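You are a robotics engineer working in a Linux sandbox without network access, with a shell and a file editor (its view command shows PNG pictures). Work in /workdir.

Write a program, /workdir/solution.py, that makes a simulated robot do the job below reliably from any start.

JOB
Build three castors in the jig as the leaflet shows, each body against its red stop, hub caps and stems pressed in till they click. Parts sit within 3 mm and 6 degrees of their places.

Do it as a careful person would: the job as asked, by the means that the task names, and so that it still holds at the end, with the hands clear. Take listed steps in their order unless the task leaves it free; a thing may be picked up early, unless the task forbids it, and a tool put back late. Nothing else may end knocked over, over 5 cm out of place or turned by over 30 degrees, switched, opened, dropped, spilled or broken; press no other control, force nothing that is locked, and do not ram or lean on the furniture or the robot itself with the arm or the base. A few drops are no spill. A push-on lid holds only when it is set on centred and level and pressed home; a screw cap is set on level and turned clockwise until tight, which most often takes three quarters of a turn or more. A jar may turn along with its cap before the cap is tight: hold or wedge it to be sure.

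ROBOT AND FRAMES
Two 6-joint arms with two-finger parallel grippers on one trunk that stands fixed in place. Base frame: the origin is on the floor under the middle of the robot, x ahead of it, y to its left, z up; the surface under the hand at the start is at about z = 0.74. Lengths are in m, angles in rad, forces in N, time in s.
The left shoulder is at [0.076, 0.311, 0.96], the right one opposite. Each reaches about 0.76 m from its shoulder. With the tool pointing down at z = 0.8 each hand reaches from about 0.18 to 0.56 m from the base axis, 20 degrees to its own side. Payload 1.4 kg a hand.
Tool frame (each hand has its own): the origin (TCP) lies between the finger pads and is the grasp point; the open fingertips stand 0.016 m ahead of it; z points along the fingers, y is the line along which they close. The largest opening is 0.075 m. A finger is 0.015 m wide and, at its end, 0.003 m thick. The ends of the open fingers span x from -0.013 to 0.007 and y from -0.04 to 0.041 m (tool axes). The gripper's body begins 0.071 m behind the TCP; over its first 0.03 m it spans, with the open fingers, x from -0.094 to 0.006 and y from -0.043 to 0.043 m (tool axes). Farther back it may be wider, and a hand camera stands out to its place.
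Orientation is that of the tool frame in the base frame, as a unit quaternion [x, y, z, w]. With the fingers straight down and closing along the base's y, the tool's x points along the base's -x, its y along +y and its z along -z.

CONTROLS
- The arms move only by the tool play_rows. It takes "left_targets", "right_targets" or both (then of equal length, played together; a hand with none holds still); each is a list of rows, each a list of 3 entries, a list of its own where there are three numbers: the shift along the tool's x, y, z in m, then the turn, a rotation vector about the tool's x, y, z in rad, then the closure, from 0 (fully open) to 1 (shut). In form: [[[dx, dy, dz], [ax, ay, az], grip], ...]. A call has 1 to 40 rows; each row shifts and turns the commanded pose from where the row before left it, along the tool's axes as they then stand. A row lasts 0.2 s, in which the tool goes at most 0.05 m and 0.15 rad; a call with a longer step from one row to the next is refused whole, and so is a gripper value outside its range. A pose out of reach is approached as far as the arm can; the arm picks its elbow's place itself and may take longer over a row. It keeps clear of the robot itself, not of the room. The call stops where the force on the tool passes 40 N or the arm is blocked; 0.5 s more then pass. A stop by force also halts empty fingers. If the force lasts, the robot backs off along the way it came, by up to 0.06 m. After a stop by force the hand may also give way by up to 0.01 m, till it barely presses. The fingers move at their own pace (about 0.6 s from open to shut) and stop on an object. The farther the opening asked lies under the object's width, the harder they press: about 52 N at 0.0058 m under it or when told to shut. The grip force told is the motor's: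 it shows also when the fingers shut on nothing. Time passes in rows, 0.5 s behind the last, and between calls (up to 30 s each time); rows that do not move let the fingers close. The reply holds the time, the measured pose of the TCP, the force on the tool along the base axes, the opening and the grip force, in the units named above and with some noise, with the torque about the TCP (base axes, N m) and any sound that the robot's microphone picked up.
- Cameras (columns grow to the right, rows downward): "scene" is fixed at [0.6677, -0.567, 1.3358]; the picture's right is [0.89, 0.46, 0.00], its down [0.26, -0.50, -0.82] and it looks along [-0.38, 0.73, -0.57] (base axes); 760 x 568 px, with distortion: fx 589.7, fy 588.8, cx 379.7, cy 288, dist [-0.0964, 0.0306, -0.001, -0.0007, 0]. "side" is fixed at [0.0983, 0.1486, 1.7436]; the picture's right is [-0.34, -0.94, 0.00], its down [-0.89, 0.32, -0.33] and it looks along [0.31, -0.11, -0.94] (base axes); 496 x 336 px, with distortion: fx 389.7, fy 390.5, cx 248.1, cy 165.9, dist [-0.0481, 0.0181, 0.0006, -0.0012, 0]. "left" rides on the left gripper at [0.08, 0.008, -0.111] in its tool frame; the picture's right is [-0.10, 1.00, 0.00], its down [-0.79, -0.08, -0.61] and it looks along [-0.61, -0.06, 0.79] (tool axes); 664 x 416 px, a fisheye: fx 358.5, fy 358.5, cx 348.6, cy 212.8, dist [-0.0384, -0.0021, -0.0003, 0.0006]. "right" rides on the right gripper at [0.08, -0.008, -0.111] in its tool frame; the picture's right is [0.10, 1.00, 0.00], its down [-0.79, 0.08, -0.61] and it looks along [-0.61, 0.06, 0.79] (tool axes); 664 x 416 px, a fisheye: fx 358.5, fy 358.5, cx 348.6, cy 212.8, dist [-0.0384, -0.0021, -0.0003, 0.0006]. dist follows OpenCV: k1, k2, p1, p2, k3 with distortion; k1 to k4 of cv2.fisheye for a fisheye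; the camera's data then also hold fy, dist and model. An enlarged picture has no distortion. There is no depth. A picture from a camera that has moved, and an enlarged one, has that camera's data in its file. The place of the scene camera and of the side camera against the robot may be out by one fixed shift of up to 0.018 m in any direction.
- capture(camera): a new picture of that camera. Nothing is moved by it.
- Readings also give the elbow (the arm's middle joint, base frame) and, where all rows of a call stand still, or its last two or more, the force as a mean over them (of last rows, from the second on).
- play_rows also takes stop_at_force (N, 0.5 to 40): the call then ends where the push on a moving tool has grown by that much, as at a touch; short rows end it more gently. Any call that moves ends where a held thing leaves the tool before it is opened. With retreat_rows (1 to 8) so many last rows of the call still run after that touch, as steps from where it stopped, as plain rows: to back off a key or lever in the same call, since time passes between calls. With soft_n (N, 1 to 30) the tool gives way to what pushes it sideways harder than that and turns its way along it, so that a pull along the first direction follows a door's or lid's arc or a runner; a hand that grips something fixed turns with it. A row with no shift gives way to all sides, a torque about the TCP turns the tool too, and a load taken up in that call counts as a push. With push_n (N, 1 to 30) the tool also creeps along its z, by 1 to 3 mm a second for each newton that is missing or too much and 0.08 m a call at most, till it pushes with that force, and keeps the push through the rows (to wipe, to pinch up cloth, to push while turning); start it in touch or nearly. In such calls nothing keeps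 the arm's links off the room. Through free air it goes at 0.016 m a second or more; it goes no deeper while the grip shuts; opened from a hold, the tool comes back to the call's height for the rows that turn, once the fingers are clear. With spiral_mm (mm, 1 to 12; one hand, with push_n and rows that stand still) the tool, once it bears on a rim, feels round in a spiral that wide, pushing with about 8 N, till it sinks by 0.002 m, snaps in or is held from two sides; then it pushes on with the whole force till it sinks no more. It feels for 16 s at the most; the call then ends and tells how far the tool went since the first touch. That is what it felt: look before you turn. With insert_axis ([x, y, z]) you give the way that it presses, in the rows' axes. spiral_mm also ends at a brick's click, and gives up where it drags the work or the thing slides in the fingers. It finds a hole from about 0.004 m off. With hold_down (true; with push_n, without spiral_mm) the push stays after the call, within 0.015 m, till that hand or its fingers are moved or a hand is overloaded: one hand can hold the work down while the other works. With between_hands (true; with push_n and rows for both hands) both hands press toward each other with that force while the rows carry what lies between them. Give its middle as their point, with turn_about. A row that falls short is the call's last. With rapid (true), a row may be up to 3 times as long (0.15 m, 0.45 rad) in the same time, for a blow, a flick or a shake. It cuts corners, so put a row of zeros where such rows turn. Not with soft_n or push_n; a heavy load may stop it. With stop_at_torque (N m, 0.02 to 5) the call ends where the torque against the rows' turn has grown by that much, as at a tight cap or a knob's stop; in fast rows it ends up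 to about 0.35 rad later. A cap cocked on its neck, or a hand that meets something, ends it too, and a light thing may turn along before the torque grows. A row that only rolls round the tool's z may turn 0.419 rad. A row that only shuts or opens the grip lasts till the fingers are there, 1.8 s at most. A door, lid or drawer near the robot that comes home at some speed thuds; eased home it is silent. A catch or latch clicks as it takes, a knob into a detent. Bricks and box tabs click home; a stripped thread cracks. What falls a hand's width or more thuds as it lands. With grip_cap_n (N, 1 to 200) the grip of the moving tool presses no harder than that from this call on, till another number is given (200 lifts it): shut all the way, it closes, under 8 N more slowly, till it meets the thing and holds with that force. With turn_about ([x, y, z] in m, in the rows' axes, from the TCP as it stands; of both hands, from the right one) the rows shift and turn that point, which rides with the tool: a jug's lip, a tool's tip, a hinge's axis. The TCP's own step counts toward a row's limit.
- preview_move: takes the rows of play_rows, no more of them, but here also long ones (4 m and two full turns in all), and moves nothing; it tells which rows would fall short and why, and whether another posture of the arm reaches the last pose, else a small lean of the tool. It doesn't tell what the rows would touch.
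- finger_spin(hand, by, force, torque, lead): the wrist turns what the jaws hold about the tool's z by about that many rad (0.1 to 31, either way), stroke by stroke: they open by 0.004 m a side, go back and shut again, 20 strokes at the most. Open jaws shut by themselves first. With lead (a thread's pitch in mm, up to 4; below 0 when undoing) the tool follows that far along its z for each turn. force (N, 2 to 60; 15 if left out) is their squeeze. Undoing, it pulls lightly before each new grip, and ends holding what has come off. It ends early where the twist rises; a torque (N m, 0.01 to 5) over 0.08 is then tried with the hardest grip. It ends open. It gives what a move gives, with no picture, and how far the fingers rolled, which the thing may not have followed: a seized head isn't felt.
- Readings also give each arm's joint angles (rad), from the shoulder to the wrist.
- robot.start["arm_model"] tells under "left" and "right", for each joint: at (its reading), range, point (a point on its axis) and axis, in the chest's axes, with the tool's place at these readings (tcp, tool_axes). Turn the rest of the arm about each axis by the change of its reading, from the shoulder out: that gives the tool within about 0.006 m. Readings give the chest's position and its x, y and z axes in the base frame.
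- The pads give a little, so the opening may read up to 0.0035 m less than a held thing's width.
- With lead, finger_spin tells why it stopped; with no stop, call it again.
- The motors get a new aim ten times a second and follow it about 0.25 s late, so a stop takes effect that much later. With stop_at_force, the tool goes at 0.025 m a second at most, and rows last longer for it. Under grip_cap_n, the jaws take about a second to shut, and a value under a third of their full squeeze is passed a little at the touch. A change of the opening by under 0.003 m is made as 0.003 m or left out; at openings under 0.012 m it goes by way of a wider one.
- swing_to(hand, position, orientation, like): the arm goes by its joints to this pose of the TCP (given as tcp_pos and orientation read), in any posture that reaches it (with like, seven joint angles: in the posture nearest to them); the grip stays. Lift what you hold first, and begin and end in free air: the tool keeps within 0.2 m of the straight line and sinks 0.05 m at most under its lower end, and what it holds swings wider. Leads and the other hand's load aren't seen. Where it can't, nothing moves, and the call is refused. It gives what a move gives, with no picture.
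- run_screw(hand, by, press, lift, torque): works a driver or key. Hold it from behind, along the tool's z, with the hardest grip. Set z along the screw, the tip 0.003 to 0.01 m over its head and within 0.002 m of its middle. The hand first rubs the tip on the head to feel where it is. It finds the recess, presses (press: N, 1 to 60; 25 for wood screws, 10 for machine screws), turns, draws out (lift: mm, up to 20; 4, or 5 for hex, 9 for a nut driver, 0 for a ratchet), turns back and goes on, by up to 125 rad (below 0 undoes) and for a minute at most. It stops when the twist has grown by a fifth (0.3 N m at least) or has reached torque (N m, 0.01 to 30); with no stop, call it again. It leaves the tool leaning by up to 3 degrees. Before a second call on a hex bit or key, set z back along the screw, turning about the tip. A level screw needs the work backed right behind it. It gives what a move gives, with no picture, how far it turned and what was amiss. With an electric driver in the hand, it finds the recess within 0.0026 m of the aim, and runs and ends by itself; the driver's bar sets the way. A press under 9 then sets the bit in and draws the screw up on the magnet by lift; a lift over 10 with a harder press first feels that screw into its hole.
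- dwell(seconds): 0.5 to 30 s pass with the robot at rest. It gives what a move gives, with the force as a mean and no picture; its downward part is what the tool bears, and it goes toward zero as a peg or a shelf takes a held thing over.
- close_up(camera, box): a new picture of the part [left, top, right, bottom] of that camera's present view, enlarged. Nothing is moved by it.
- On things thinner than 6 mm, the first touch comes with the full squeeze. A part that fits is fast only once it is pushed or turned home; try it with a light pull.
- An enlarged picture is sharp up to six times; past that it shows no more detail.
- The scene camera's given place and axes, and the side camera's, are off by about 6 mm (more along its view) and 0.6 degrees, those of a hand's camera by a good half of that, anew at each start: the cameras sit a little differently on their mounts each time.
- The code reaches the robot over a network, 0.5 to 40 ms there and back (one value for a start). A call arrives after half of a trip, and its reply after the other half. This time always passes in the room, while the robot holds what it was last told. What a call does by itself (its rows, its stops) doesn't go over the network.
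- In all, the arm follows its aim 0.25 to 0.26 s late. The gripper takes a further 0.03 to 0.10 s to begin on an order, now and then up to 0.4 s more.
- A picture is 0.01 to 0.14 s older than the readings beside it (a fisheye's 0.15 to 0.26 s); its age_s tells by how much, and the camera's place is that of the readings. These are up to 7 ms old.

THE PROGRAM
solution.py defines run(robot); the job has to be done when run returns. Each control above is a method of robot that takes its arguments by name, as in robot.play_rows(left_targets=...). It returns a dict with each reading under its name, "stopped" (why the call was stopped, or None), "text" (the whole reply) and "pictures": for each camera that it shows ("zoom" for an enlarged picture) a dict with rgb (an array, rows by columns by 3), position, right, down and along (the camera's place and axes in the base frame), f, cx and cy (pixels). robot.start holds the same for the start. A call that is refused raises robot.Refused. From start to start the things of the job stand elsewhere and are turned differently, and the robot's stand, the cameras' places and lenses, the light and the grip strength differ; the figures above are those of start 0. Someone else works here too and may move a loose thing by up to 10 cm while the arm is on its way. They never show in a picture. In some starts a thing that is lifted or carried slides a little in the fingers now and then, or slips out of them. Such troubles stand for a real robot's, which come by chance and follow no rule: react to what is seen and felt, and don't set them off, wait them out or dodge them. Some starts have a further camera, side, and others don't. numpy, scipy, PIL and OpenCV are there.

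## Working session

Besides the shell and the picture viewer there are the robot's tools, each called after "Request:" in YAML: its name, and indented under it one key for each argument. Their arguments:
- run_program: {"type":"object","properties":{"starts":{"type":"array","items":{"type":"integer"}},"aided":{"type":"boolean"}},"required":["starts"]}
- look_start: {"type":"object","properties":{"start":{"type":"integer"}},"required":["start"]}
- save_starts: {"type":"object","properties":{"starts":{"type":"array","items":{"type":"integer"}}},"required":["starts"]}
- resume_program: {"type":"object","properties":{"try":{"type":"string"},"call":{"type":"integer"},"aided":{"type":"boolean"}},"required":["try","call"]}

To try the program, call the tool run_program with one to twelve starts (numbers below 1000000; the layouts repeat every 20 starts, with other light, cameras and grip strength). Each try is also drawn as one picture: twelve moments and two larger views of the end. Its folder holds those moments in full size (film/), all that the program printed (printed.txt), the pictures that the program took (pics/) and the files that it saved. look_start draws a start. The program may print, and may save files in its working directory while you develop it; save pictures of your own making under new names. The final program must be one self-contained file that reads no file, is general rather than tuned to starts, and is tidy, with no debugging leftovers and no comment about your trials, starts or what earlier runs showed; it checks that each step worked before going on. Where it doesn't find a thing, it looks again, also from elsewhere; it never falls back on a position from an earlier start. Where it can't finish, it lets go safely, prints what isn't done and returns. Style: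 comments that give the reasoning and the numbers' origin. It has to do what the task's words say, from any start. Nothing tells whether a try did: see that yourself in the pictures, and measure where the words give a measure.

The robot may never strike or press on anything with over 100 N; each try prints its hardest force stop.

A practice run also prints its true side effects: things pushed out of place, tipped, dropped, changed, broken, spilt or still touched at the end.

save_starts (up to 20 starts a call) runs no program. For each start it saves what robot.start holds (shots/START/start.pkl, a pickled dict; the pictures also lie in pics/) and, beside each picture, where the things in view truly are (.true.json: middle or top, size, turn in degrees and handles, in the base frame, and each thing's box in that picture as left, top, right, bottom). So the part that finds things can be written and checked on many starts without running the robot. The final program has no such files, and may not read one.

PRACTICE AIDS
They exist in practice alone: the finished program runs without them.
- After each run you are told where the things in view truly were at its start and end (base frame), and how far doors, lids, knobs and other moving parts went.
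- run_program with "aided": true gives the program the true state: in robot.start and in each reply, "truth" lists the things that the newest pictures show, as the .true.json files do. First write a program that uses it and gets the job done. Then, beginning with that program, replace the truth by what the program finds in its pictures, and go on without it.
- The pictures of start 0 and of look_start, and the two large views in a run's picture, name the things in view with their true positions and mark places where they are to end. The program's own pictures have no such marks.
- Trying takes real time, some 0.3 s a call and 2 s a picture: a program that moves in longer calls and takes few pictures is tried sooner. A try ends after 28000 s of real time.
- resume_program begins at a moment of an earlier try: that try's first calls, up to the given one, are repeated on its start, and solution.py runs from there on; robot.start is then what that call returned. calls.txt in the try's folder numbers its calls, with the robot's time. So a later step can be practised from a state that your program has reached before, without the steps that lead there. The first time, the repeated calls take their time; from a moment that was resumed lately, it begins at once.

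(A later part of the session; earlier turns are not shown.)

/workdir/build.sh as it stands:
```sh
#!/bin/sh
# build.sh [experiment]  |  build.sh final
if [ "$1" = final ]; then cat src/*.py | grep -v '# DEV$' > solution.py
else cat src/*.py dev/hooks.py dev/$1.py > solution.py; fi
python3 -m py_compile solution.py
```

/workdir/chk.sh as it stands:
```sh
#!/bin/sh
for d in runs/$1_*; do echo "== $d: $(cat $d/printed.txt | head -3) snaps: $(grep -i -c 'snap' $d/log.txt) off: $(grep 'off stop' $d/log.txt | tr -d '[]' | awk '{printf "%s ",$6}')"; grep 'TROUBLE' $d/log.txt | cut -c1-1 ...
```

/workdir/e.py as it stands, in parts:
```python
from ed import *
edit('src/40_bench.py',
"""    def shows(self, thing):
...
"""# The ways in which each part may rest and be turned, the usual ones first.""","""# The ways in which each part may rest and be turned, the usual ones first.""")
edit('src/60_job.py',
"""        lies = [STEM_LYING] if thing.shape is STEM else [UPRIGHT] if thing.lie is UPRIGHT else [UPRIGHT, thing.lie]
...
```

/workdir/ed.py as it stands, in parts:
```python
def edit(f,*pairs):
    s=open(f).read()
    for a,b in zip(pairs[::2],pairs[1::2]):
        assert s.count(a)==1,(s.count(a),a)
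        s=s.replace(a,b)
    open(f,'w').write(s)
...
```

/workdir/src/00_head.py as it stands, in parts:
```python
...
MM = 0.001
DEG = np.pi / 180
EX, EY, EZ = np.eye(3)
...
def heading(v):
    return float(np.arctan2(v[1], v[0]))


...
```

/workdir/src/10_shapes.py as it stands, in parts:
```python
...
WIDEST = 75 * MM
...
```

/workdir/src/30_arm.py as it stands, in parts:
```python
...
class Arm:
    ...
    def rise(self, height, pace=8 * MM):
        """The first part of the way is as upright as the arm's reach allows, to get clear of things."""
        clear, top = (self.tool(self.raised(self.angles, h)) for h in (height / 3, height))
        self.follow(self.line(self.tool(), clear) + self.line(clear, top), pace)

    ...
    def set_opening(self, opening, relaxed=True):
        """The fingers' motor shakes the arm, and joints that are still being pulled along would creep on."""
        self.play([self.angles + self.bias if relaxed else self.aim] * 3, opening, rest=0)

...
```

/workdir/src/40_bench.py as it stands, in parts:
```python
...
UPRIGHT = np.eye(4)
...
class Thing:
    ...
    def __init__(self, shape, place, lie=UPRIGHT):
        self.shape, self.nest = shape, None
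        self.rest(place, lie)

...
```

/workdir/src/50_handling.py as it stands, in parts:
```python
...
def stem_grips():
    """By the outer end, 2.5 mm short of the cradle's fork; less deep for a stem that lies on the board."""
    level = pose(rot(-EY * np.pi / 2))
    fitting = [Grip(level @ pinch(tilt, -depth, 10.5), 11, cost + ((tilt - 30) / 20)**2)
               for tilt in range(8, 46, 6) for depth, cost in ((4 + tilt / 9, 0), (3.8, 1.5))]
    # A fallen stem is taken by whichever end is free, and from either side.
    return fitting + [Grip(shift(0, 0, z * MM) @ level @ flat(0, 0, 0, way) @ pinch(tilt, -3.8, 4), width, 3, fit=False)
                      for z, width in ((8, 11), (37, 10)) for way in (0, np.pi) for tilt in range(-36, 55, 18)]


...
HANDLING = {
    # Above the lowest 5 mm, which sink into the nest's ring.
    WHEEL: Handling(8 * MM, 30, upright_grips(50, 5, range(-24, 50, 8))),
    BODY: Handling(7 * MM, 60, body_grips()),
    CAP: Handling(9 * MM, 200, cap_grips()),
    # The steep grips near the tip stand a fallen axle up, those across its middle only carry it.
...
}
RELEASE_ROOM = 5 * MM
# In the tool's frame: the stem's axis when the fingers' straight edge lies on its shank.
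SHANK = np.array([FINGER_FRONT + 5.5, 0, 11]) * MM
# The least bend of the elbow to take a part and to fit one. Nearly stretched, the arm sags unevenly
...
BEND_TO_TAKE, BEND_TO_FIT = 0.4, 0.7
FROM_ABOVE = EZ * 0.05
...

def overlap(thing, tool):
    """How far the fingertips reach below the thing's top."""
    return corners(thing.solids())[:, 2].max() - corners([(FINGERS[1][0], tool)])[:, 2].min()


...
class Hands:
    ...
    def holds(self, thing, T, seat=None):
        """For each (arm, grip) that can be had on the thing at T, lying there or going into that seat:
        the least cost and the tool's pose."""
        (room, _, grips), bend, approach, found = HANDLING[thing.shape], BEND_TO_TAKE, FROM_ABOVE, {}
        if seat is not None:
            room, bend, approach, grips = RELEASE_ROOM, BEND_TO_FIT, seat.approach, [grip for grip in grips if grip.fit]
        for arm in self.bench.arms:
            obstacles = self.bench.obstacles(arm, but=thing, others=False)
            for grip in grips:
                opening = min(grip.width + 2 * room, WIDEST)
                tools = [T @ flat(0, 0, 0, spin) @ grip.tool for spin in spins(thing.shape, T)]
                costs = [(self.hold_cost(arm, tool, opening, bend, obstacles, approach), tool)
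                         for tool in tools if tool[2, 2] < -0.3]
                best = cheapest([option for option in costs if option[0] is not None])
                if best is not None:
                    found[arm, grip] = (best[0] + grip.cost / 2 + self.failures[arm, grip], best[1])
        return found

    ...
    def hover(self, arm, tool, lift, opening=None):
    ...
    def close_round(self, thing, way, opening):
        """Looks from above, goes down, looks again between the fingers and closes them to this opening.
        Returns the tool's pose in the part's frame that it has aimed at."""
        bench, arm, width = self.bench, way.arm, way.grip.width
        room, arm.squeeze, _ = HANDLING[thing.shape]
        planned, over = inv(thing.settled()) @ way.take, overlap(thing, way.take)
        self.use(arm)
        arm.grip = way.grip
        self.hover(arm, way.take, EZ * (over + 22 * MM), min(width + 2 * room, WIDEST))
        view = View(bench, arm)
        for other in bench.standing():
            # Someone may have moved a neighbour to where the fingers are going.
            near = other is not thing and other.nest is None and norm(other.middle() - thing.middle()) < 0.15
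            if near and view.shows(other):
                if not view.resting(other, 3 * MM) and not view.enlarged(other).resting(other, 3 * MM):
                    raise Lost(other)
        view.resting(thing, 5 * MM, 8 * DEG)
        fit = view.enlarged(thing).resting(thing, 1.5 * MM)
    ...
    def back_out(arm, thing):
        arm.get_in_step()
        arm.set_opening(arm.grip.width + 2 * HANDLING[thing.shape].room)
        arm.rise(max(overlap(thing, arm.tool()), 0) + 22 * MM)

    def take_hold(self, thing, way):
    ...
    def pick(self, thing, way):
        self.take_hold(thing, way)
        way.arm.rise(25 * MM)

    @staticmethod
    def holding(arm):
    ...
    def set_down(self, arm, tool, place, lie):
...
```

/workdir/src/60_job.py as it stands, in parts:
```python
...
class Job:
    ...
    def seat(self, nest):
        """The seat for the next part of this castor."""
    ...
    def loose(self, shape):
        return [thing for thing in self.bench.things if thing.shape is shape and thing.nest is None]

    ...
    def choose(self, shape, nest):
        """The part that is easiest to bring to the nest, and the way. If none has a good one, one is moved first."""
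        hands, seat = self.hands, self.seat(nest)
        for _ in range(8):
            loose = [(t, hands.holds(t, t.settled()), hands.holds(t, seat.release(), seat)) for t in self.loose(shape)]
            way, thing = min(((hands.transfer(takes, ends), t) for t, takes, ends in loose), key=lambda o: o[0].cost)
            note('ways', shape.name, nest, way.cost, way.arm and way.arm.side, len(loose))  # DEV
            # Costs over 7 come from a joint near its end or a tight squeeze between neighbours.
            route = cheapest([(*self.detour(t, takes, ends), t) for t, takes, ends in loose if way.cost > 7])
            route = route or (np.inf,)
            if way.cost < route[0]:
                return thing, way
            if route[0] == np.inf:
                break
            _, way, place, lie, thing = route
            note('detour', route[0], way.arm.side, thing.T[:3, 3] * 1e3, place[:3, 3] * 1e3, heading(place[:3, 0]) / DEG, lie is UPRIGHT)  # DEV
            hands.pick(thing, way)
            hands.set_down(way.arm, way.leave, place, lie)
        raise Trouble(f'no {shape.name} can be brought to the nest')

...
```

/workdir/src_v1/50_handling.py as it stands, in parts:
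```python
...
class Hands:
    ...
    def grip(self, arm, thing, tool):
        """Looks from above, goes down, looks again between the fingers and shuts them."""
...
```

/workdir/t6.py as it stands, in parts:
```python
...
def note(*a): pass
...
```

```bash
cd /workdir; cat ed.py | head -20; cat > e1.py <<'EOF'
from ed import *
edit('src/40_bench.py', """        self.shape, self.nest = shape, None
""", """        self.shape, self.nest, self.hemmed_in = shape, None, False
""")
edit('src/50_handling.py', """                      for z, width in ((8, 11), (37, 10)) for way in (0, np.pi) for tilt in range(-36, 55, 18)]
""", """                      for z, width in ((3, 11), (8, 11), (37, 10), (42, 10))
                      for way in (0, np.pi) for tilt in range(-36, 55, 18)]
""")
edit('src/50_handling.py', """RELEASE_ROOM = 5 * MM
""", """RELEASE_ROOM = 5 * MM
LEAST_ROOM = 4 * MM        # for a part that is hemmed in: twice the error with which the hand comes down
""")
edit('src/50_handling.py', """def overlap(thing, tool):
""", """def opening_for(thing, grip):
    return min(grip.width + 2 * (LEAST_ROOM if thing.hemmed_in else HANDLING[thing.shape].room), WIDEST)


def overlap(thing, tool):
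""")
edit('src/50_handling.py', """        (room, _, grips), bend, approach, found = HANDLING[thing.shape], BEND_TO_TAKE, FROM_ABOVE, {}
        if seat is not None:
            room, bend, approach, grips = RELEASE_ROOM, BEND_TO_FIT, seat.approach, [grip for grip in grips if grip.fit]
""", """        grips, bend, approach, found = HANDLING[thing.shape].grips, BEND_TO_TAKE, FROM_ABOVE, {}
        if seat is not None:
            grips, bend, approach = [grip for grip in grips if grip.fit], BEND_TO_FIT, seat.approach
""")
edit('src/50_handling.py', """                opening = min(grip.width + 2 * room, WIDEST)
""", """                opening = opening_for(thing, grip) if seat is None else grip.width + 2 * RELEASE_ROOM
""")
edit('src/50_handling.py', """        room, arm.squeeze, _ = HANDLING[thing.shape]
""", "")
edit('src/50_handling.py', """        arm.grip = way.grip
        self.hover(arm, way.take, EZ * (over + 22 * MM), min(width + 2 * room, WIDEST))
""", """        arm.grip, arm.squeeze = way.grip, HANDLING[thing.shape].squeeze
        self.hover(arm, way.take, EZ * (over + 22 * MM), opening_for(thing, way.grip))
""")
edit('src/50_handling.py', """        arm.set_opening(arm.grip.width + 2 * HANDLING[thing.shape].room)
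""", """        arm.set_opening(opening_for(thing, arm.grip))
""")
edit('src/50_handling.py', """        self.take_hold(thing, way)
        way.arm.rise(25 * MM)
""", """        self.take_hold(thing, way)
        thing.hemmed_in = False
        way.arm.rise(25 * MM)
""")
edit('src/60_job.py', """            if route[0] == np.inf:
                break
            _, way, place, lie, thing = route
            note('detour', route[0], way.arm.side, thing.T[:3, 3] * 1e3, place[:3, 3] * 1e3, heading(place[:3, 0]) / DEG, lie is UPRIGHT)  # DEV
            hands.pick(thing, way)
            hands.set_down(way.arm, way.leave, place, lie)
""", """            if route[0] < np.inf:
                _, way, place, lie, thing = route
                note('detour', route[0], way.arm.side, thing.T[:3, 3] * 1e3, place[:3, 3] * 1e3, heading(place[:3, 0]) / DEG, lie is UPRIGHT)  # DEV
                hands.pick(thing, way)
                hands.set_down(way.arm, way.leave, place, lie)
            elif thing.hemmed_in:
                break
            else:
                for thing in self.loose(shape):
                    thing.hemmed_in = True
""")
EOF
python3 e1.py; grep -n "def set_opening" -A22 src/30_arm.py; grep -n "def rise" -A14 src/30_arm.py
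```

```text
def edit(f,*pairs):
    s=open(f).read()
    for a,b in zip(pairs[::2],pairs[1::2]):
        assert s.count(a)==1,(s.count(a),a)
        s=s.replace(a,b)
    open(f,'w').write(s)
def between(f,a,b,new):
    s=open(f).read(); i=s.index(a); j=s.index(b,i) if b else len(s)
    open(f,'w').write(s[:i]+new+s[j:])
349:    def set_opening(self, opening, relaxed=True):
350-        """The fingers' motor shakes the arm, and joints that are still being pulled along would creep on."""
351-        self.play([self.angles + self.bias if relaxed else self.aim] * 3, opening, rest=0)
352-
353-    def pushing(self, point, force):
354-        """How far beyond their place the joints are to be aimed to push with this force at this point.
355-
356-        The wrist is so soft (0.2 N/mm sideways) that a push by a shifted tool pose would twist the work."""
357-        return (self.levers(point)[:3].T @ force) * (1 / STIFFNESS + FLEX)
358-
359-    def give(self, point, force):
360-        """How much farther than it is the point is read while it pushes with this force."""
361-        J = self.levers(point)[:3]
362-        return J @ (J.T @ force * FLEX)
363-
364-    def load(self, point):
365-        """The force that the hand exerts at this point, from the joints' lag; friction blurs it by 2 N."""
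366-        lag, blur = self.aim - self.angles - self.bias, np.ptp(self.band(self.angles), axis=0) + 1e-3
367-        return np.linalg.lstsq(self.levers(point)[:3].T / (STIFFNESS * blur)[:, None], lag / blur, rcond=None)[0]
323:    def rise(self, height, pace=8 * MM):
324-        """The first part of the way is as upright as the arm's reach allows, to get clear of things."""
325-        clear, top = (self.tool(self.raised(self.angles, h)) for h in (height / 3, height))
326-        self.follow(self.line(self.tool(), clear) + self.line(clear, top), pace)
327-
328-    def raised(self, a, height):
329-        """The angles with the hand that much higher, drawn in towards the shoulder if need be."""
330-        T = moved(self.tool(a), EZ * height)
331-        inward = unit((apply(self.calibration.chest, self.linkage.foot) - T[:3, 3]) * [1, 1, 0])
332-        for back in np.arange(0, 0.15, 0.01):
333-            b = self.solve(moved(T, inward * back))
334-            if b is not None:
335-                return b
336-        return a
337-
```

```bash
cd /workdir; python3 - <<'EOF'
from ed import *
edit('src/50_handling.py', "return min(grip.width + 2 * (LEAST_ROOM if thing.hemmed_in else HANDLING[thing.shape].room), WIDEST)", "return grip.width + 2 * (LEAST_ROOM if thing.hemmed_in else HANDLING[thing.shape].room)")
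edit('src/50_handling.py', "for z, width in ((3, 11), (8, 11), (37, 10), (42, 10))", "for z, width in ((8, 11), (37, 10))")
EOF
./build.sh x0; echo "RESUME=('/workdir/runs/043_start113',517)" >> solution.py; tail -5 solution.py
python3 - <<'EOF'
from ed import *
edit('src/50_handling.py', "for z, width in ((8, 11), (37, 10))", "for z, width in ((3, 11), (8, 11), (37, 10), (42, 10))")
EOF
```

```text
            return q
        return call
main=run
run=wrapped(main)
RESUME=('/workdir/runs/043_start113',517)
```

Request:
resume_program:
  try: "043_start113"
  call: 517

```text
start 113: the program ran to its end; ended at 1031 s after 92 calls; force stops 0; side effects: none; picture: runs/044_start113/film.png
truly, at the start (base frame, m): castor axle middle [0.367, -0.158, 0.78], turned 176.0 degrees; castor wheel middle [0.323, 0.424, 0.757], turned 6.0 degrees; castor wheel middle [0.25, 0.336, 0.757], turned 136.0 degrees; castor body middle [0.289, -0.062, 0.758], turned -90.0 degrees; castor axle middle [0.517, -0.165, 0.78], turned 151.0 degrees; castor wheel middle [0.615, 0.436, 0.757], turned -5.0 degrees; castor wheel middle [0.359, 0.335, 0.757], turned -90.0 degrees; castor body middle [0.379, -0.062, 0.758], turned -90.0 degrees; castor axle middle [0.569, -0.096, 0.78], turned -107.0 degrees; castor wheel middle [0.439, 0.415, 0.757], turned -90.0 degrees; castor wheel middle [0.439, 0.335, 0.757], turned -90.0 degrees; castor body middle [0.469, -0.062, 0.758], turned -90.0 degrees; hub cap middle [0.529, 0.19, 0.755], turned -90.0 degrees; castor stem middle [0.521, 0.406, 0.766], turned -90.0 degrees; hub cap middle [0.529, 0.13, 0.755], turned -90.0 degrees; castor stem middle [0.521, 0.351, 0.766], turned -90.0 degrees
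truly, at the end (base frame, m): castor axle middle [0.399, 0.055, 0.79], turned -159.0 degrees; castor wheel middle [0.4, 0.055, 0.805], turned -54.0 degrees; castor wheel middle [0.399, 0.145, 0.806], turned 53.0 degrees; castor body middle [0.389, 0.228, 0.788], turned -90.0 degrees; castor axle middle [0.399, 0.145, 0.79], turned -172.0 degrees; castor wheel middle [0.399, 0.235, 0.806], turned -30.0 degrees; castor wheel middle [0.399, 0.235, 0.77], turned -138.0 degrees; castor body middle [0.389, 0.048, 0.788], turned -91.0 degrees; castor axle middle [0.4, 0.235, 0.79], turned -66.0 degrees; castor wheel middle [0.399, 0.146, 0.77], turned -161.0 degrees; castor wheel middle [0.399, 0.055, 0.77], turned -149.0 degrees; castor body middle [0.389, 0.139, 0.788], turned -90.0 degrees; hub cap middle [0.399, 0.055, 0.821], turned -114.0 degrees; castor stem middle [0.356, 0.033, 0.788], turned -91.0 degrees; hub cap middle [0.399, 0.145, 0.821], turned -90.0 degrees; castor stem middle [0.356, 0.212, 0.788], turned 90.0 degrees
```

```bash
cd /workdir; ./chk.sh 044; grep -n "detour\|TROUBLE\|pick miss\|shut" runs/044_start113/log.txt | tail -12 | cut -c1-150; ./build.sh x0
```

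```text
== runs/044_start113:  snaps: 6 off: 0.96 2.13 0.32 1.56 0.21 
508 TROUBLE Stopped('stopped in row 9 (left hand): the held thing left the tool; the commanded pose is now the
798:504 pick miss [-0.33 -0.09 -1.18] [ 0.05  0.01 -0.01]
799:506 shut 9.60 58.00
802:508 TROUBLE Stopped('stopped in row 9 (left hand): the held thing left the tool; the commanded pose is now the measured one')
848:517 detour 10.28 left [130.17 228.73   5.58] [-102.94   80.89    0.  ] -120.00 False
855:522 pick miss [ 0.78 -0.04  0.16] [0.01 0.04 0.1 ]
856:524 shut 9.60 57.70
868:538 pick miss [-0.22 -0.22 -0.61] [ 0.07 -0.1   0.  ]
869:540 shut 9.60 58.10
924:586 pick miss [-0.65  0.72 -0.24] [-0.21 -0.02  0.08]
925:588 shut 12.80 0.00
940:601 pick miss [-0.49  0.81  0.13] [-0.04 -0.17 -0.09]
941:603 shut 12.80 0.00
```

Request:
run_program:
  starts: [120,121,123,126,128,132,134,137,139,142,145,153]

```text
start 120: the program ran to its end; ended at 957 s after 583 calls; force stops 0; side effects: none; picture: runs/045_start120/film.png
truly, at the start (base frame, m): castor axle middle [0.306, 0.005, 0.78], turned -144.0 degrees; castor wheel middle [0.35, 0.415, 0.757], turned -90.0 degrees; castor wheel middle [0.35, 0.335, 0.757], turned -90.0 degrees; castor body middle [0.36, -0.062, 0.758], turned -90.0 degrees; castor axle middle [0.307, -0.147, 0.78], turned -175.0 degrees; castor wheel middle [0.43, 0.415, 0.757], turned -90.0 degrees; castor wheel middle [0.43, 0.335, 0.757], turned -90.0 degrees; castor body middle [0.45, -0.062, 0.758], turned -90.0 degrees; castor axle middle [0.528, -0.153, 0.78], turned -54.0 degrees; castor wheel middle [0.51, 0.415, 0.757], turned -90.0 degrees; castor wheel middle [0.51, 0.335, 0.757], turned -90.0 degrees; castor body middle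 [0.54, -0.062, 0.758], turned -90.0 degrees; hub cap middle [0.6, 0.19, 0.755], turned -90.0 degrees; castor stem middle [0.592, 0.406, 0.766], turned -90.0 degrees; hub cap middle [0.6, 0.13, 0.755], turned -90.0 degrees; castor stem middle [0.592, 0.351, 0.766], turned -90.0 degrees
truly, at the end (base frame, m): castor axle middle [0.47, 0.055, 0.79], turned -133.0 degrees; castor wheel middle [0.47, 0.235, 0.77], turned -176.0 degrees; castor wheel middle [0.47, 0.145, 0.805], turned -125.0 degrees; castor body middle [0.46, 0.138, 0.788], turned -91.0 degrees; castor axle middle [0.47, 0.145, 0.79], turned -138.0 degrees; castor wheel middle [0.47, 0.145, 0.77], turned -162.0 degrees; castor wheel middle [0.469, 0.055, 0.77], turned -150.0 degrees; castor body middle [0.46, 0.048, 0.788], turned -90.0 degrees; castor axle middle [0.47, 0.235, 0.79], turned -20.0 degrees; castor wheel middle [0.471, 0.235, 0.805], turned -114.0 degrees; castor wheel middle [0.47, 0.055, 0.805], turned -144.0 degrees; castor body middle [0.46, 0.228, 0.788], turned -92.0 degrees; hub cap middle [0.47, 0.055, 0.821], turned -66.0 degrees; castor stem middle [0.427, 0.213, 0.788], turned -92.0 degrees; hub cap middle [0.47, 0.145, 0.821], turned -55.0 degrees; castor stem middle [0.427, 0.123, 0.788], turned -91.0 degrees

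start 121: the program ran to its end; ended at 1968 s after 967 calls; force stops 0; side effects: none; picture: runs/045_start121/film.png
truly, at the start (base frame, m): castor axle middle [0.319, 0.018, 0.78], turned 30.0 degrees; castor wheel middle [0.35, 0.415, 0.757], turned -90.0 degrees; castor wheel middle [0.331, 0.26, 0.757], turned -40.0 degrees; castor body middle [0.36, -0.062, 0.758], turned -90.0 degrees; castor axle middle [0.323, -0.185, 0.772], turned 119.0 degrees; castor wheel middle [0.43, 0.415, 0.757], turned -90.0 degrees; castor wheel middle [0.43, 0.335, 0.757], turned -90.0 degrees; castor body middle [0.45, -0.062, 0.758], turned -90.0 degrees; castor axle middle [0.547, -0.214, 0.747], turned -178.0 degrees; castor wheel middle [0.522, 0.445, 0.757], turned -118.0 degrees; castor wheel middle [0.51, 0.335, 0.757], turned -90.0 degrees; castor body middle [0.54, -0.062, 0.758], turned -90.0 degrees; hub cap middle [0.6, 0.19, 0.755], turned -90.0 degrees; castor stem middle [0.592, 0.406, 0.766], turned -90.0 degrees; hub cap middle [0.6, 0.13, 0.755], turned -90.0 degrees; castor stem middle [0.592, 0.351, 0.766], turned -90.0 degrees
truly, at the end (base frame, m): castor axle middle [0.47, 0.055, 0.79], turned 57.0 degrees; castor wheel middle [0.471, 0.235, 0.77], turned -176.0 degrees; castor wheel middle [0.47, 0.145, 0.805], turned -53.0 degrees; castor body middle [0.46, 0.048, 0.788], turned -91.0 degrees; castor axle middle [0.47, 0.145, 0.79], turned 152.0 degrees; castor wheel middle [0.469, 0.055, 0.77], turned -149.0 degrees; castor wheel middle [0.47, 0.145, 0.77], turned -162.0 degrees; castor body middle [0.46, 0.138, 0.788], turned -90.0 degrees; castor axle middle [0.47, 0.235, 0.79], turned -89.0 degrees; castor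 wheel middle [0.47, 0.235, 0.805], turned -146.0 degrees; castor wheel middle [0.47, 0.055, 0.805], turned -116.0 degrees; castor body middle [0.46, 0.229, 0.788], turned -94.0 degrees; hub cap middle [0.47, 0.055, 0.821], turned -66.0 degrees; castor stem middle [0.426, 0.032, 0.788], turned -91.0 degrees; hub cap middle [0.47, 0.145, 0.821], turned -55.0 degrees; castor stem middle [0.417, 0.216, 0.771], turned -96.0 degrees
Not done: castor 3 lacks its stem and all after it: no stem is to be found

start 123: the program ran to its end; ended at 837 s after 463 calls; force stops 0; side effects: none; picture: runs/045_start123/film.png
truly, at the start (base frame, m): castor axle middle [0.494, -0.148, 0.747], turned -5.0 degrees; castor wheel middle [0.279, 0.486, 0.757], turned -90.0 degrees; castor wheel middle [0.255, 0.326, 0.757], turned -40.0 degrees; castor body middle [0.289, 0.009, 0.758], turned -90.0 degrees; castor axle middle [0.255, -0.083, 0.78], turned 114.0 degrees; castor wheel middle [0.359, 0.486, 0.757], turned -90.0 degrees; castor wheel middle [0.359, 0.406, 0.757], turned -90.0 degrees; castor body middle [0.379, 0.009, 0.758], turned -90.0 degrees; castor axle middle [0.514, -0.074, 0.78], turned -128.0 degrees; castor wheel middle [0.581, 0.515, 0.757], turned -41.0 degrees; castor wheel middle [0.439, 0.406, 0.757], turned -90.0 degrees; castor body middle [0.469, 0.009, 0.758], turned -90.0 degrees; hub cap middle [0.529, 0.261, 0.755], turned -90.0 degrees; castor stem middle [0.521, 0.476, 0.766], turned -90.0 degrees; hub cap middle [0.529, 0.201, 0.755], turned -90.0 degrees; castor stem middle [0.521, 0.421, 0.766], turned -90.0 degrees
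truly, at the end (base frame, m): castor axle middle [0.494, -0.148, 0.747], turned -5.0 degrees; castor wheel middle [0.399, 0.216, 0.806], turned -161.0 degrees; castor wheel middle [0.255, 0.326, 0.757], turned -40.0 degrees; castor body middle [0.289, 0.009, 0.758], turned -90.0 degrees; castor axle middle [0.399, 0.126, 0.79], turned 147.0 degrees; castor wheel middle [0.399, 0.126, 0.77], turned 174.0 degrees; castor wheel middle [0.4, 0.216, 0.77], turned -163.0 degrees; castor body middle [0.389, 0.12, 0.788], turned -90.0 degrees; castor wheel middle [0.581, 0.515, 0.757], turned -41.0 degrees; castor wheel middle [0.399, 0.127, 0.805], turned -115.0 degrees; castor body middle [0.389, 0.209, 0.788], turned -90.0 degrees; hub cap middle [0.399, 0.126, 0.821], turned -116.0 degrees; castor stem middle [0.521, 0.476, 0.766], turned -90.0 degrees; hub cap middle [0.399, 0.216, 0.821], turned -90.0 degrees; castor stem middle [0.356, 0.193, 0.788], turned -90.0 degrees; hub cap middle [0.529, 0.141, 0.755], turned -90.0 degrees
Not done: castor 3 lacks its axle and all after it: no axle can be brought to the nest

start 126: the program ran to its end; ended at 1095 s after 627 calls; force stops 0; side effects: none; picture: runs/045_start126/film.png
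truly, at the start (base frame, m): castor axle middle [0.276, -0.034, 0.78], turned 12.0 degrees; castor wheel middle [0.314, 0.521, 0.757], turned -90.0 degrees; castor wheel middle [0.314, 0.441, 0.757], turned -90.0 degrees; castor body middle [0.324, 0.044, 0.758], turned -90.0 degrees; castor axle middle [0.394, -0.029, 0.78], turned -90.0 degrees; castor wheel middle [0.394, 0.521, 0.757], turned -90.0 degrees; castor wheel middle [0.394, 0.441, 0.757], turned -90.0 degrees; castor body middle [0.414, 0.044, 0.758], turned -90.0 degrees; castor axle middle [0.36, -0.105, 0.747], turned -5.0 degrees; castor wheel middle [0.491, 0.546, 0.757], turned 62.0 degrees; castor wheel middle [0.474, 0.441, 0.757], turned -90.0 degrees; castor body middle [0.504, 0.044, 0.758], turned -90.0 degrees; hub cap middle [0.564, 0.296, 0.755], turned -90.0 degrees; castor stem middle [0.556, 0.512, 0.766], turned -90.0 degrees; hub cap middle [0.564, 0.236, 0.755], turned -90.0 degrees; castor stem middle [0.556, 0.457, 0.766], turned -90.0 degrees
truly, at the end (base frame, m): castor axle middle [0.435, 0.161, 0.79], turned 51.0 degrees; castor wheel middle [0.435, 0.252, 0.77], turned -175.0 degrees; castor wheel middle [0.435, 0.341, 0.77], turned -162.0 degrees; castor body middle [0.425, 0.334, 0.788], turned -91.0 degrees; castor axle middle [0.435, 0.252, 0.79], turned -54.0 degrees; castor wheel middle [0.435, 0.161, 0.805], turned -150.0 degrees; castor wheel middle [0.435, 0.161, 0.77], turned -173.0 degrees; castor body middle [0.424, 0.154, 0.788], turned -90.0 degrees; castor axle middle [0.435, 0.341, 0.79], turned 149.0 degrees; castor wheel middle [0.435, 0.341, 0.805], turned 36.0 degrees; castor wheel middle [0.434, 0.252, 0.805], turned -125.0 degrees; castor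 body middle [0.424, 0.245, 0.788], turned -89.0 degrees; hub cap middle [0.435, 0.161, 0.821], turned -114.0 degrees; castor stem middle [0.392, 0.319, 0.788], turned -91.0 degrees; hub cap middle [0.435, 0.252, 0.821], turned -90.0 degrees; castor stem middle [0.391, 0.228, 0.788], turned -89.0 degrees

start 128: the program ran to its end; ended at 1024 s after 631 calls; force stops 0; side effects: none; picture: runs/045_start128/film.png
truly, at the start (base frame, m): castor axle middle [0.324, -0.17, 0.78], turned -90.0 degrees; castor wheel middle [0.29, 0.366, 0.757], turned 42.0 degrees; castor wheel middle [0.298, 0.228, 0.757], turned 58.0 degrees; castor body middle [0.324, -0.097, 0.758], turned -90.0 degrees; castor axle middle [0.277, 0.033, 0.78], turned 28.0 degrees; castor wheel middle [0.394, 0.38, 0.757], turned -90.0 degrees; castor wheel middle [0.394, 0.3, 0.757], turned -90.0 degrees; castor body middle [0.414, -0.097, 0.758], turned -90.0 degrees; castor axle middle [0.359, -0.196, 0.78], turned 99.0 degrees; castor wheel middle [0.474, 0.38, 0.757], turned -90.0 degrees; castor wheel middle [0.474, 0.3, 0.757], turned -90.0 degrees; castor body middle [0.504, -0.097, 0.758], turned -90.0 degrees; hub cap middle [0.564, 0.155, 0.755], turned -90.0 degrees; castor stem middle [0.556, 0.37, 0.766], turned -90.0 degrees; hub cap middle [0.564, 0.095, 0.755], turned -90.0 degrees; castor stem middle [0.556, 0.315, 0.766], turned -90.0 degrees
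truly, at the end (base frame, m): castor axle middle [0.435, 0.11, 0.79], turned -57.0 degrees; castor wheel middle [0.435, 0.201, 0.805], turned -14.0 degrees; castor wheel middle [0.435, 0.11, 0.805], turned 82.0 degrees; castor body middle [0.425, 0.193, 0.788], turned -90.0 degrees; castor axle middle [0.435, 0.02, 0.79], turned 5.0 degrees; castor wheel middle [0.435, 0.02, 0.77], turned -161.0 degrees; castor wheel middle [0.435, 0.11, 0.77], turned -151.0 degrees; castor body middle [0.425, 0.103, 0.788], turned -90.0 degrees; castor axle middle [0.435, 0.2, 0.79], turned 148.0 degrees; castor wheel middle [0.435, 0.02, 0.805], turned -139.0 degrees; castor wheel middle [0.435, 0.2, 0.77], turned -149.0 degrees; castor body middle [0.425, 0.013, 0.788], turned -90.0 degrees; hub cap middle [0.435, 0.02, 0.821], turned -114.0 degrees; castor stem middle [0.392, -0.003, 0.788], turned -90.0 degrees; hub cap middle [0.435, 0.11, 0.821], turned -91.0 degrees; castor stem middle [0.391, 0.177, 0.788], turned -90.0 degrees

start 132: the program ran to its end; ended at 1030 s after 651 calls; force stops 0; side effects: none; picture: runs/045_start132/film.png
truly, at the start (base frame, m): castor axle middle [0.333, -0.132, 0.78], turned 136.0 degrees; castor wheel middle [0.35, 0.415, 0.757], turned -90.0 degrees; castor wheel middle [0.35, 0.335, 0.757], turned -90.0 degrees; castor body middle [0.36, -0.062, 0.758], turned -90.0 degrees; castor axle middle [0.549, -0.165, 0.78], turned 152.0 degrees; castor wheel middle [0.43, 0.415, 0.757], turned -90.0 degrees; castor wheel middle [0.43, 0.335, 0.757], turned -90.0 degrees; castor body middle [0.45, -0.062, 0.758], turned -90.0 degrees; castor axle middle [0.342, 0.019, 0.78], turned 72.0 degrees; castor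 wheel middle [0.51, 0.415, 0.757], turned -90.0 degrees; castor wheel middle [0.51, 0.335, 0.757], turned -90.0 degrees; castor body middle [0.54, -0.062, 0.758], turned -90.0 degrees; hub cap middle [0.6, 0.19, 0.755], turned -90.0 degrees; castor stem middle [0.592, 0.406, 0.766], turned -90.0 degrees; hub cap middle [0.6, 0.13, 0.755], turned -90.0 degrees; castor stem middle [0.592, 0.351, 0.766], turned -90.0 degrees
truly, at the end (base frame, m): castor axle middle [0.47, 0.145, 0.79], turned 175.0 degrees; castor wheel middle [0.47, 0.235, 0.77], turned -161.0 degrees; castor wheel middle [0.47, 0.145, 0.805], turned -126.0 degrees; castor body middle [0.46, 0.228, 0.788], turned -90.0 degrees; castor axle middle [0.47, 0.235, 0.79], turned -176.0 degrees; castor wheel middle [0.47, 0.145, 0.77], turned -161.0 degrees; castor wheel middle [0.47, 0.055, 0.77], turned -150.0 degrees; castor body middle [0.46, 0.048, 0.788], turned -91.0 degrees; castor axle middle [0.47, 0.055, 0.79], turned 88.0 degrees; castor wheel middle [0.47, 0.235, 0.805], turned -114.0 degrees; castor wheel middle [0.47, 0.055, 0.805], turned -127.0 degrees; castor body middle [0.46, 0.138, 0.788], turned -91.0 degrees; hub cap middle [0.47, 0.055, 0.821], turned -114.0 degrees; castor stem middle [0.427, 0.212, 0.788], turned -90.0 degrees; hub cap middle [0.47, 0.145, 0.821], turned -54.0 degrees; castor stem middle [0.427, 0.123, 0.788], turned -91.0 degrees

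start 134: the program ran to its end; ended at 1041 s after 630 calls; force stops 0; side effects: none; picture: runs/045_start134/film.png
truly, at the start (base frame, m): castor axle middle [0.708, 0.016, 0.78], turned 8.0 degrees; castor wheel middle [0.362, 0.496, 0.757], turned 10.0 degrees; castor wheel middle [0.211, 0.184, 0.757], turned -45.0 degrees; castor body middle [0.498, -0.09, 0.758], turned -45.0 degrees; castor axle middle [0.362, -0.033, 0.78], turned 124.0 degrees; castor wheel middle [0.211, 0.297, 0.757], turned -45.0 degrees; castor wheel middle [0.267, 0.241, 0.757], turned -45.0 degrees; castor body middle [0.562, -0.026, 0.758], turned -45.0 degrees; castor axle middle [0.513, -0.181, 0.78], turned -17.0 degrees; castor wheel middle [0.267, 0.354, 0.757], turned -45.0 degrees; castor wheel middle [0.324, 0.297, 0.757], turned -45.0 degrees; castor body middle [0.626, 0.038, 0.758], turned -45.0 degrees; hub cap middle [0.49, 0.258, 0.755], turned -45.0 degrees; castor stem middle [0.332, 0.405, 0.766], turned -45.0 degrees; hub cap middle [0.532, 0.216, 0.755], turned -45.0 degrees; castor stem middle [0.371, 0.366, 0.766], turned -45.0 degrees
truly, at the end (base frame, m): castor axle middle [0.366, 0.199, 0.79], turned 20.0 degrees; castor wheel middle [0.493, 0.072, 0.77], turned -49.0 degrees; castor wheel middle [0.43, 0.135, 0.805], turned -142.0 degrees; castor body middle [0.491, 0.06, 0.788], turned -46.0 degrees; castor axle middle [0.493, 0.072, 0.79], turned 146.0 degrees; castor wheel middle [0.367, 0.199, 0.805], turned 0.0 degrees; castor wheel middle [0.366, 0.199, 0.77], turned -7.0 degrees; castor body middle [0.428, 0.123, 0.788], turned -46.0 degrees; castor axle middle [0.43, 0.135, 0.79], turned 17.0 degrees; castor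 wheel middle [0.494, 0.072, 0.805], turned -142.0 degrees; castor wheel middle [0.43, 0.135, 0.77], turned -57.0 degrees; castor body middle [0.364, 0.187, 0.788], turned -46.0 degrees; hub cap middle [0.493, 0.072, 0.821], turned -70.0 degrees; castor stem middle [0.415, 0.089, 0.788], turned -46.0 degrees; hub cap middle [0.43, 0.135, 0.821], turned -56.0 degrees; castor stem middle [0.479, 0.025, 0.788], turned -46.0 degrees

start 137: the program ran to its end; ended at 1102 s after 634 calls; force stops 0; side effects: none; picture: runs/045_start137/film.png
truly, at the start (base frame, m): castor axle middle [0.236, -0.034, 0.78], turned 81.0 degrees; castor wheel middle [0.279, 0.486, 0.757], turned -90.0 degrees; castor wheel middle [0.279, 0.406, 0.757], turned -90.0 degrees; castor body middle [0.289, 0.009, 0.758], turned -90.0 degrees; castor axle middle [0.497, -0.138, 0.747], turned 161.0 degrees; castor wheel middle [0.359, 0.486, 0.757], turned -90.0 degrees; castor wheel middle [0.359, 0.406, 0.757], turned -90.0 degrees; castor body middle [0.379, 0.009, 0.758], turned -90.0 degrees; castor axle middle [0.257, -0.09, 0.78], turned 61.0 degrees; castor wheel middle [0.439, 0.486, 0.757], turned -90.0 degrees; castor wheel middle [0.439, 0.406, 0.757], turned -90.0 degrees; castor body middle [0.469, 0.009, 0.758], turned -90.0 degrees; hub cap middle [0.529, 0.261, 0.755], turned -90.0 degrees; castor stem middle [0.521, 0.476, 0.766], turned -90.0 degrees; hub cap middle [0.529, 0.201, 0.755], turned -90.0 degrees; castor stem middle [0.521, 0.421, 0.766], turned -90.0 degrees
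truly, at the end (base frame, m): castor axle middle [0.399, 0.215, 0.79], turned 128.0 degrees; castor wheel middle [0.399, 0.126, 0.805], turned -150.0 degrees; castor wheel middle [0.4, 0.306, 0.805], turned -138.0 degrees; castor body middle [0.39, 0.299, 0.788], turned -91.0 degrees; castor axle middle [0.399, 0.306, 0.79], turned -95.0 degrees; castor wheel middle [0.399, 0.126, 0.77], turned -173.0 degrees; castor wheel middle [0.399, 0.215, 0.77], turned -151.0 degrees; castor body middle [0.389, 0.208, 0.788], turned -91.0 degrees; castor axle middle [0.399, 0.126, 0.79], turned 99.0 degrees; castor wheel middle [0.399, 0.215, 0.805], turned -126.0 degrees; castor wheel middle [0.399, 0.306, 0.77], turned -162.0 degrees; castor body middle [0.389, 0.119, 0.788], turned -89.0 degrees; hub cap middle [0.399, 0.126, 0.821], turned -102.0 degrees; castor stem middle [0.356, 0.284, 0.788], turned -91.0 degrees; hub cap middle [0.399, 0.215, 0.821], turned -90.0 degrees; castor stem middle [0.356, 0.193, 0.788], turned -91.0 degrees

start 139: the program ran to its end; ended at 1173 s after 673 calls; force stops 0; side effects: none; picture: runs/045_start139/film.png
truly, at the start (base frame, m): castor axle middle [0.333, -0.025, 0.78], turned 33.0 degrees; castor wheel middle [0.265, 0.575, 0.757], turned 29.0 degrees; castor wheel middle [0.26, 0.423, 0.757], turned 155.0 degrees; castor body middle [0.289, 0.079, 0.758], turned -90.0 degrees; castor axle middle [0.294, -0.08, 0.747], turned 11.0 degrees; castor wheel middle [0.359, 0.556, 0.757], turned -90.0 degrees; castor wheel middle [0.359, 0.476, 0.757], turned -90.0 degrees; castor body middle [0.379, 0.079, 0.758], turned -90.0 degrees; castor axle middle [0.429, 0.006, 0.78], turned -90.0 degrees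; castor wheel middle [0.439, 0.556, 0.757], turned -90.0 degrees; castor wheel middle [0.573, 0.59, 0.757], turned 65.0 degrees; castor body middle [0.469, 0.079, 0.758], turned -90.0 degrees; hub cap middle [0.529, 0.331, 0.755], turned -90.0 degrees; castor stem middle [0.521, 0.547, 0.766], turned -90.0 degrees; hub cap middle [0.529, 0.271, 0.755], turned -90.0 degrees; castor stem middle [0.521, 0.492, 0.766], turned -90.0 degrees
truly, at the end (base frame, m): castor axle middle [0.4, 0.197, 0.79], turned 72.0 degrees; castor wheel middle [0.399, 0.287, 0.77], turned -78.0 degrees; castor wheel middle [0.4, 0.287, 0.805], turned 81.0 degrees; castor body middle [0.39, 0.369, 0.788], turned -91.0 degrees; castor axle middle [0.4, 0.376, 0.79], turned 76.0 degrees; castor wheel middle [0.399, 0.376, 0.77], turned -174.0 degrees; castor wheel middle [0.4, 0.197, 0.77], turned -162.0 degrees; castor body middle [0.39, 0.28, 0.788], turned -91.0 degrees; castor axle middle [0.4, 0.287, 0.79], turned -54.0 degrees; castor wheel middle [0.399, 0.197, 0.805], turned -150.0 degrees; castor wheel middle [0.4, 0.376, 0.805], turned 52.0 degrees; castor body middle [0.389, 0.19, 0.788], turned -90.0 degrees; hub cap middle [0.4, 0.197, 0.821], turned -114.0 degrees; castor stem middle [0.356, 0.354, 0.788], turned -91.0 degrees; hub cap middle [0.4, 0.287, 0.821], turned -77.0 degrees; castor stem middle [0.356, 0.264, 0.788], turned -91.0 degrees

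start 142: the program ran to its end; ended at 1221 s after 681 calls; force stops 0; side effects: none; picture: runs/045_start142/film.png
truly, at the start (base frame, m): castor axle middle [0.299, -0.09, 0.78], turned -139.0 degrees; castor wheel middle [0.279, 0.486, 0.757], turned -90.0 degrees; castor wheel middle [0.269, 0.346, 0.757], turned 102.0 degrees; castor body middle [0.289, 0.009, 0.758], turned -90.0 degrees; castor axle middle [0.566, -0.013, 0.78], turned 178.0 degrees; castor wheel middle [0.578, 0.517, 0.757], turned 125.0 degrees; castor wheel middle [0.359, 0.406, 0.757], turned -90.0 degrees; castor body middle [0.379, 0.009, 0.758], turned -90.0 degrees; castor axle middle [0.473, -0.149, 0.747], turned 1.0 degrees; castor wheel middle [0.412, 0.511, 0.757], turned 96.0 degrees; castor wheel middle [0.439, 0.406, 0.757], turned -90.0 degrees; castor body middle [0.469, 0.009, 0.758], turned -90.0 degrees; hub cap middle [0.529, 0.261, 0.755], turned -90.0 degrees; castor stem middle [0.521, 0.476, 0.766], turned -90.0 degrees; hub cap middle [0.529, 0.201, 0.755], turned -90.0 degrees; castor stem middle [0.521, 0.421, 0.766], turned -90.0 degrees
truly, at the end (base frame, m): castor axle middle [0.399, 0.126, 0.79], turned -102.0 degrees; castor wheel middle [0.399, 0.126, 0.806], turned -160.0 degrees; castor wheel middle [0.399, 0.305, 0.805], turned 30.0 degrees; castor body middle [0.389, 0.298, 0.788], turned -90.0 degrees; castor axle middle [0.399, 0.216, 0.79], turned -157.0 degrees; castor wheel middle [0.399, 0.216, 0.805], turned 89.0 degrees; castor wheel middle [0.399, 0.216, 0.77], turned -162.0 degrees; castor body middle [0.389, 0.209, 0.788], turned -90.0 degrees; castor axle middle [0.399, 0.305, 0.79], turned 59.0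 degrees; castor wheel middle [0.399, 0.305, 0.77], turned -1.0 degrees; castor wheel middle [0.399, 0.126, 0.77], turned -160.0 degrees; castor body middle [0.389, 0.119, 0.788], turned -89.0 degrees; hub cap middle [0.399, 0.126, 0.821], turned -114.0 degrees; castor stem middle [0.356, 0.103, 0.788], turned -90.0 degrees; hub cap middle [0.399, 0.216, 0.821], turned -88.0 degrees; castor stem middle [0.356, 0.282, 0.788], turned -90.0 degrees

start 145: the program ran to its end; ended at 1359 s after 766 calls; force stops 0; side effects: none; picture: runs/045_start145/film.png
truly, at the start (base frame, m): castor axle middle [0.343, -0.105, 0.747], turned 178.0 degrees; castor wheel middle [0.314, 0.521, 0.757], turned -90.0 degrees; castor wheel middle [0.314, 0.406, 0.757], turned 48.0 degrees; castor body middle [0.324, 0.044, 0.758], turned -90.0 degrees; castor axle middle [0.301, -0.047, 0.78], turned -47.0 degrees; castor wheel middle [0.394, 0.521, 0.757], turned -90.0 degrees; castor wheel middle [0.394, 0.441, 0.757], turned -90.0 degrees; castor body middle [0.414, 0.044, 0.758], turned -90.0 degrees; castor axle middle [0.28, 0.105, 0.78], turned -95.0 degrees; castor wheel middle [0.474, 0.521, 0.757], turned -90.0 degrees; castor wheel middle [0.627, 0.541, 0.757], turned -19.0 degrees; castor body middle [0.504, 0.044, 0.758], turned -90.0 degrees; hub cap middle [0.564, 0.296, 0.755], turned -90.0 degrees; castor stem middle [0.556, 0.512, 0.766], turned -90.0 degrees; hub cap middle [0.564, 0.236, 0.755], turned -90.0 degrees; castor stem middle [0.556, 0.457, 0.766], turned -90.0 degrees
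truly, at the end (base frame, m): castor wheel middle [0.435, 0.251, 0.77], turned -175.0 degrees; castor wheel middle [0.435, 0.341, 0.77], turned -25.0 degrees; castor body middle [0.425, 0.244, 0.788], turned -90.0 degrees; castor axle middle [0.435, 0.251, 0.79], turned 2.0 degrees; castor wheel middle [0.435, 0.161, 0.805], turned -151.0 degrees; castor wheel middle [0.434, 0.161, 0.77], turned -174.0 degrees; castor body middle [0.425, 0.334, 0.788], turned -91.0 degrees; castor axle middle [0.435, 0.161, 0.79], turned -72.0 degrees; castor wheel middle [0.435, 0.251, 0.805], turned -123.0 degrees; castor wheel middle [0.435, 0.341, 0.805], turned -32.0 degrees; castor body middle [0.425, 0.154, 0.788], turned -91.0 degrees; hub cap middle [0.435, 0.161, 0.821], turned -115.0 degrees; castor stem middle [0.392, 0.319, 0.788], turned -91.0 degrees; hub cap middle [0.435, 0.251, 0.821], turned -88.0 degrees; castor stem middle [0.391, 0.228, 0.788], turned -90.0 degrees; hub cap middle [0.435, 0.341, 0.821], turned -67.0 degrees

start 153: the program ran to its end; ended at 940 s after 570 calls; force stops 0; side effects: none; picture: runs/045_start153/film.png
truly, at the start (base frame, m): castor axle middle [0.367, -0.158, 0.78], turned 176.0 degrees; castor wheel middle [0.323, 0.424, 0.757], turned 6.0 degrees; castor wheel middle [0.25, 0.336, 0.757], turned 136.0 degrees; castor body middle [0.289, -0.062, 0.758], turned -90.0 degrees; castor axle middle [0.517, -0.165, 0.78], turned 151.0 degrees; castor wheel middle [0.615, 0.436, 0.757], turned -5.0 degrees; castor wheel middle [0.359, 0.335, 0.757], turned -90.0 degrees; castor body middle [0.379, -0.062, 0.758], turned -90.0 degrees; castor axle middle [0.569, -0.096, 0.78], turned -107.0 degrees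; castor wheel middle [0.439, 0.415, 0.757], turned -90.0 degrees; castor wheel middle [0.439, 0.335, 0.757], turned -90.0 degrees; castor body middle [0.469, -0.062, 0.758], turned -90.0 degrees; hub cap middle [0.529, 0.19, 0.755], turned -90.0 degrees; castor stem middle [0.521, 0.406, 0.766], turned -90.0 degrees; hub cap middle [0.529, 0.13, 0.755], turned -90.0 degrees; castor stem middle [0.521, 0.351, 0.766], turned -90.0 degrees
truly, at the end (base frame, m): castor axle middle [0.399, 0.055, 0.79], turned -160.0 degrees; castor wheel middle [0.399, 0.145, 0.77], turned -65.0 degrees; castor wheel middle [0.399, 0.145, 0.805], turned 52.0 degrees; castor body middle [0.39, 0.228, 0.788], turned -91.0 degrees; castor axle middle [0.399, 0.145, 0.79], turned -174.0 degrees; castor wheel middle [0.4, 0.235, 0.805], turned -29.0 degrees; castor wheel middle [0.399, 0.055, 0.77], turned -138.0 degrees; castor body middle [0.389, 0.048, 0.788], turned -91.0 degrees; castor axle middle [0.4, 0.235, 0.79], turned -70.0 degrees; castor wheel middle [0.399, 0.235, 0.77], turned -150.0 degrees; castor wheel middle [0.399, 0.055, 0.805], turned -140.0 degrees; castor body middle [0.389, 0.138, 0.788], turned -90.0 degrees; hub cap middle [0.399, 0.055, 0.821], turned -113.0 degrees; castor stem middle [0.356, 0.213, 0.788], turned -91.0 degrees; hub cap middle [0.399, 0.145, 0.821], turned -91.0 degrees; castor stem middle [0.356, 0.123, 0.788], turned -90.0 degrees
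```

```bash
cd /workdir; ./chk.sh 045 | cut -c1-190 | uniq -c | head -70
```

```text
      1 == runs/045_start120:  snaps: 6 off: -0.02 1.02 1.25 
      1 261 TROUBLE Lost('a wheel is not where it was')
      1 == runs/045_start121: Not done: castor 3 lacks its stem and all after it: no stem is to be found snaps: 5 off: 0.44 0.36 
      1 303 TROUBLE Lost('a body is not where it was')
      1 698 TROUBLE Lost('a stem is not where it was')
      1 834 TROUBLE Lost('a stem is not where it was')
      1 == runs/045_start123: Not done: castor 3 lacks its axle and all after it: no axle can be brought to the nest snaps: 4 off: 1.87 0.86 2.11 0.17 
     12 131 TROUBLE Trouble('no axle can be brought to the nest')
      1 == runs/045_start126:  snaps: 6 off: 1.37 0.34 1.99 0.03 0.97 
      1 == runs/045_start128:  snaps: 6 off: 0.36 1.73 0.46 2.84 0.57 
      1 436 TROUBLE Stopped('stopped in row 17 (left hand): the held thing left the tool; the commanded pose is now th
      1 == runs/045_start132:  snaps: 6 off: 0.84 0.83 -0. 
      1 == runs/045_start134:  snaps: 6 off: 1.25 0.88 1.14 
      1 == runs/045_start137:  snaps: 6 off: 1.41 0.01 -0.12 0.78 
      1 207 TROUBLE Lost('a wheel is not where it was')
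      1 247 TROUBLE Stopped('stopped in row 4 (left hand): the held thing left the tool; the commanded pose is now the
      1 == runs/045_start139:  snaps: 6 off: 1.89 0.4 1.07 0.68 
      1 == runs/045_start142:  snaps: 6 off: 1.97 0.56 1.33 0.12 -0.83 
      1 209 TROUBLE Lost('a wheel is not where it was')
      1 292 TROUBLE Stopped('stopped in row 7 (left hand): the held thing left the tool; the commanded pose is now the
      1 584 TROUBLE Stopped('stopped in row 11 (left hand): the held thing left the tool; the commanded pose is now th
      1 == runs/045_start145:  snaps: 6 off: 1.1 2.04 0.39 0.98 
      1 232 TROUBLE Stopped('stopped in row 10 (left hand): the held thing left the tool; the commanded pose is now th
      1 242 TROUBLE Lost('a body is not where it was')
      1 320 TROUBLE Stopped('stopped in row 8 (left hand): the held thing left the tool; the commanded pose is now the
      1 == runs/045_start153:  snaps: 6 off: 1.16 1.55 0.51 0.64 
      1 126 TROUBLE Lost('a wheel is not where it was')
```

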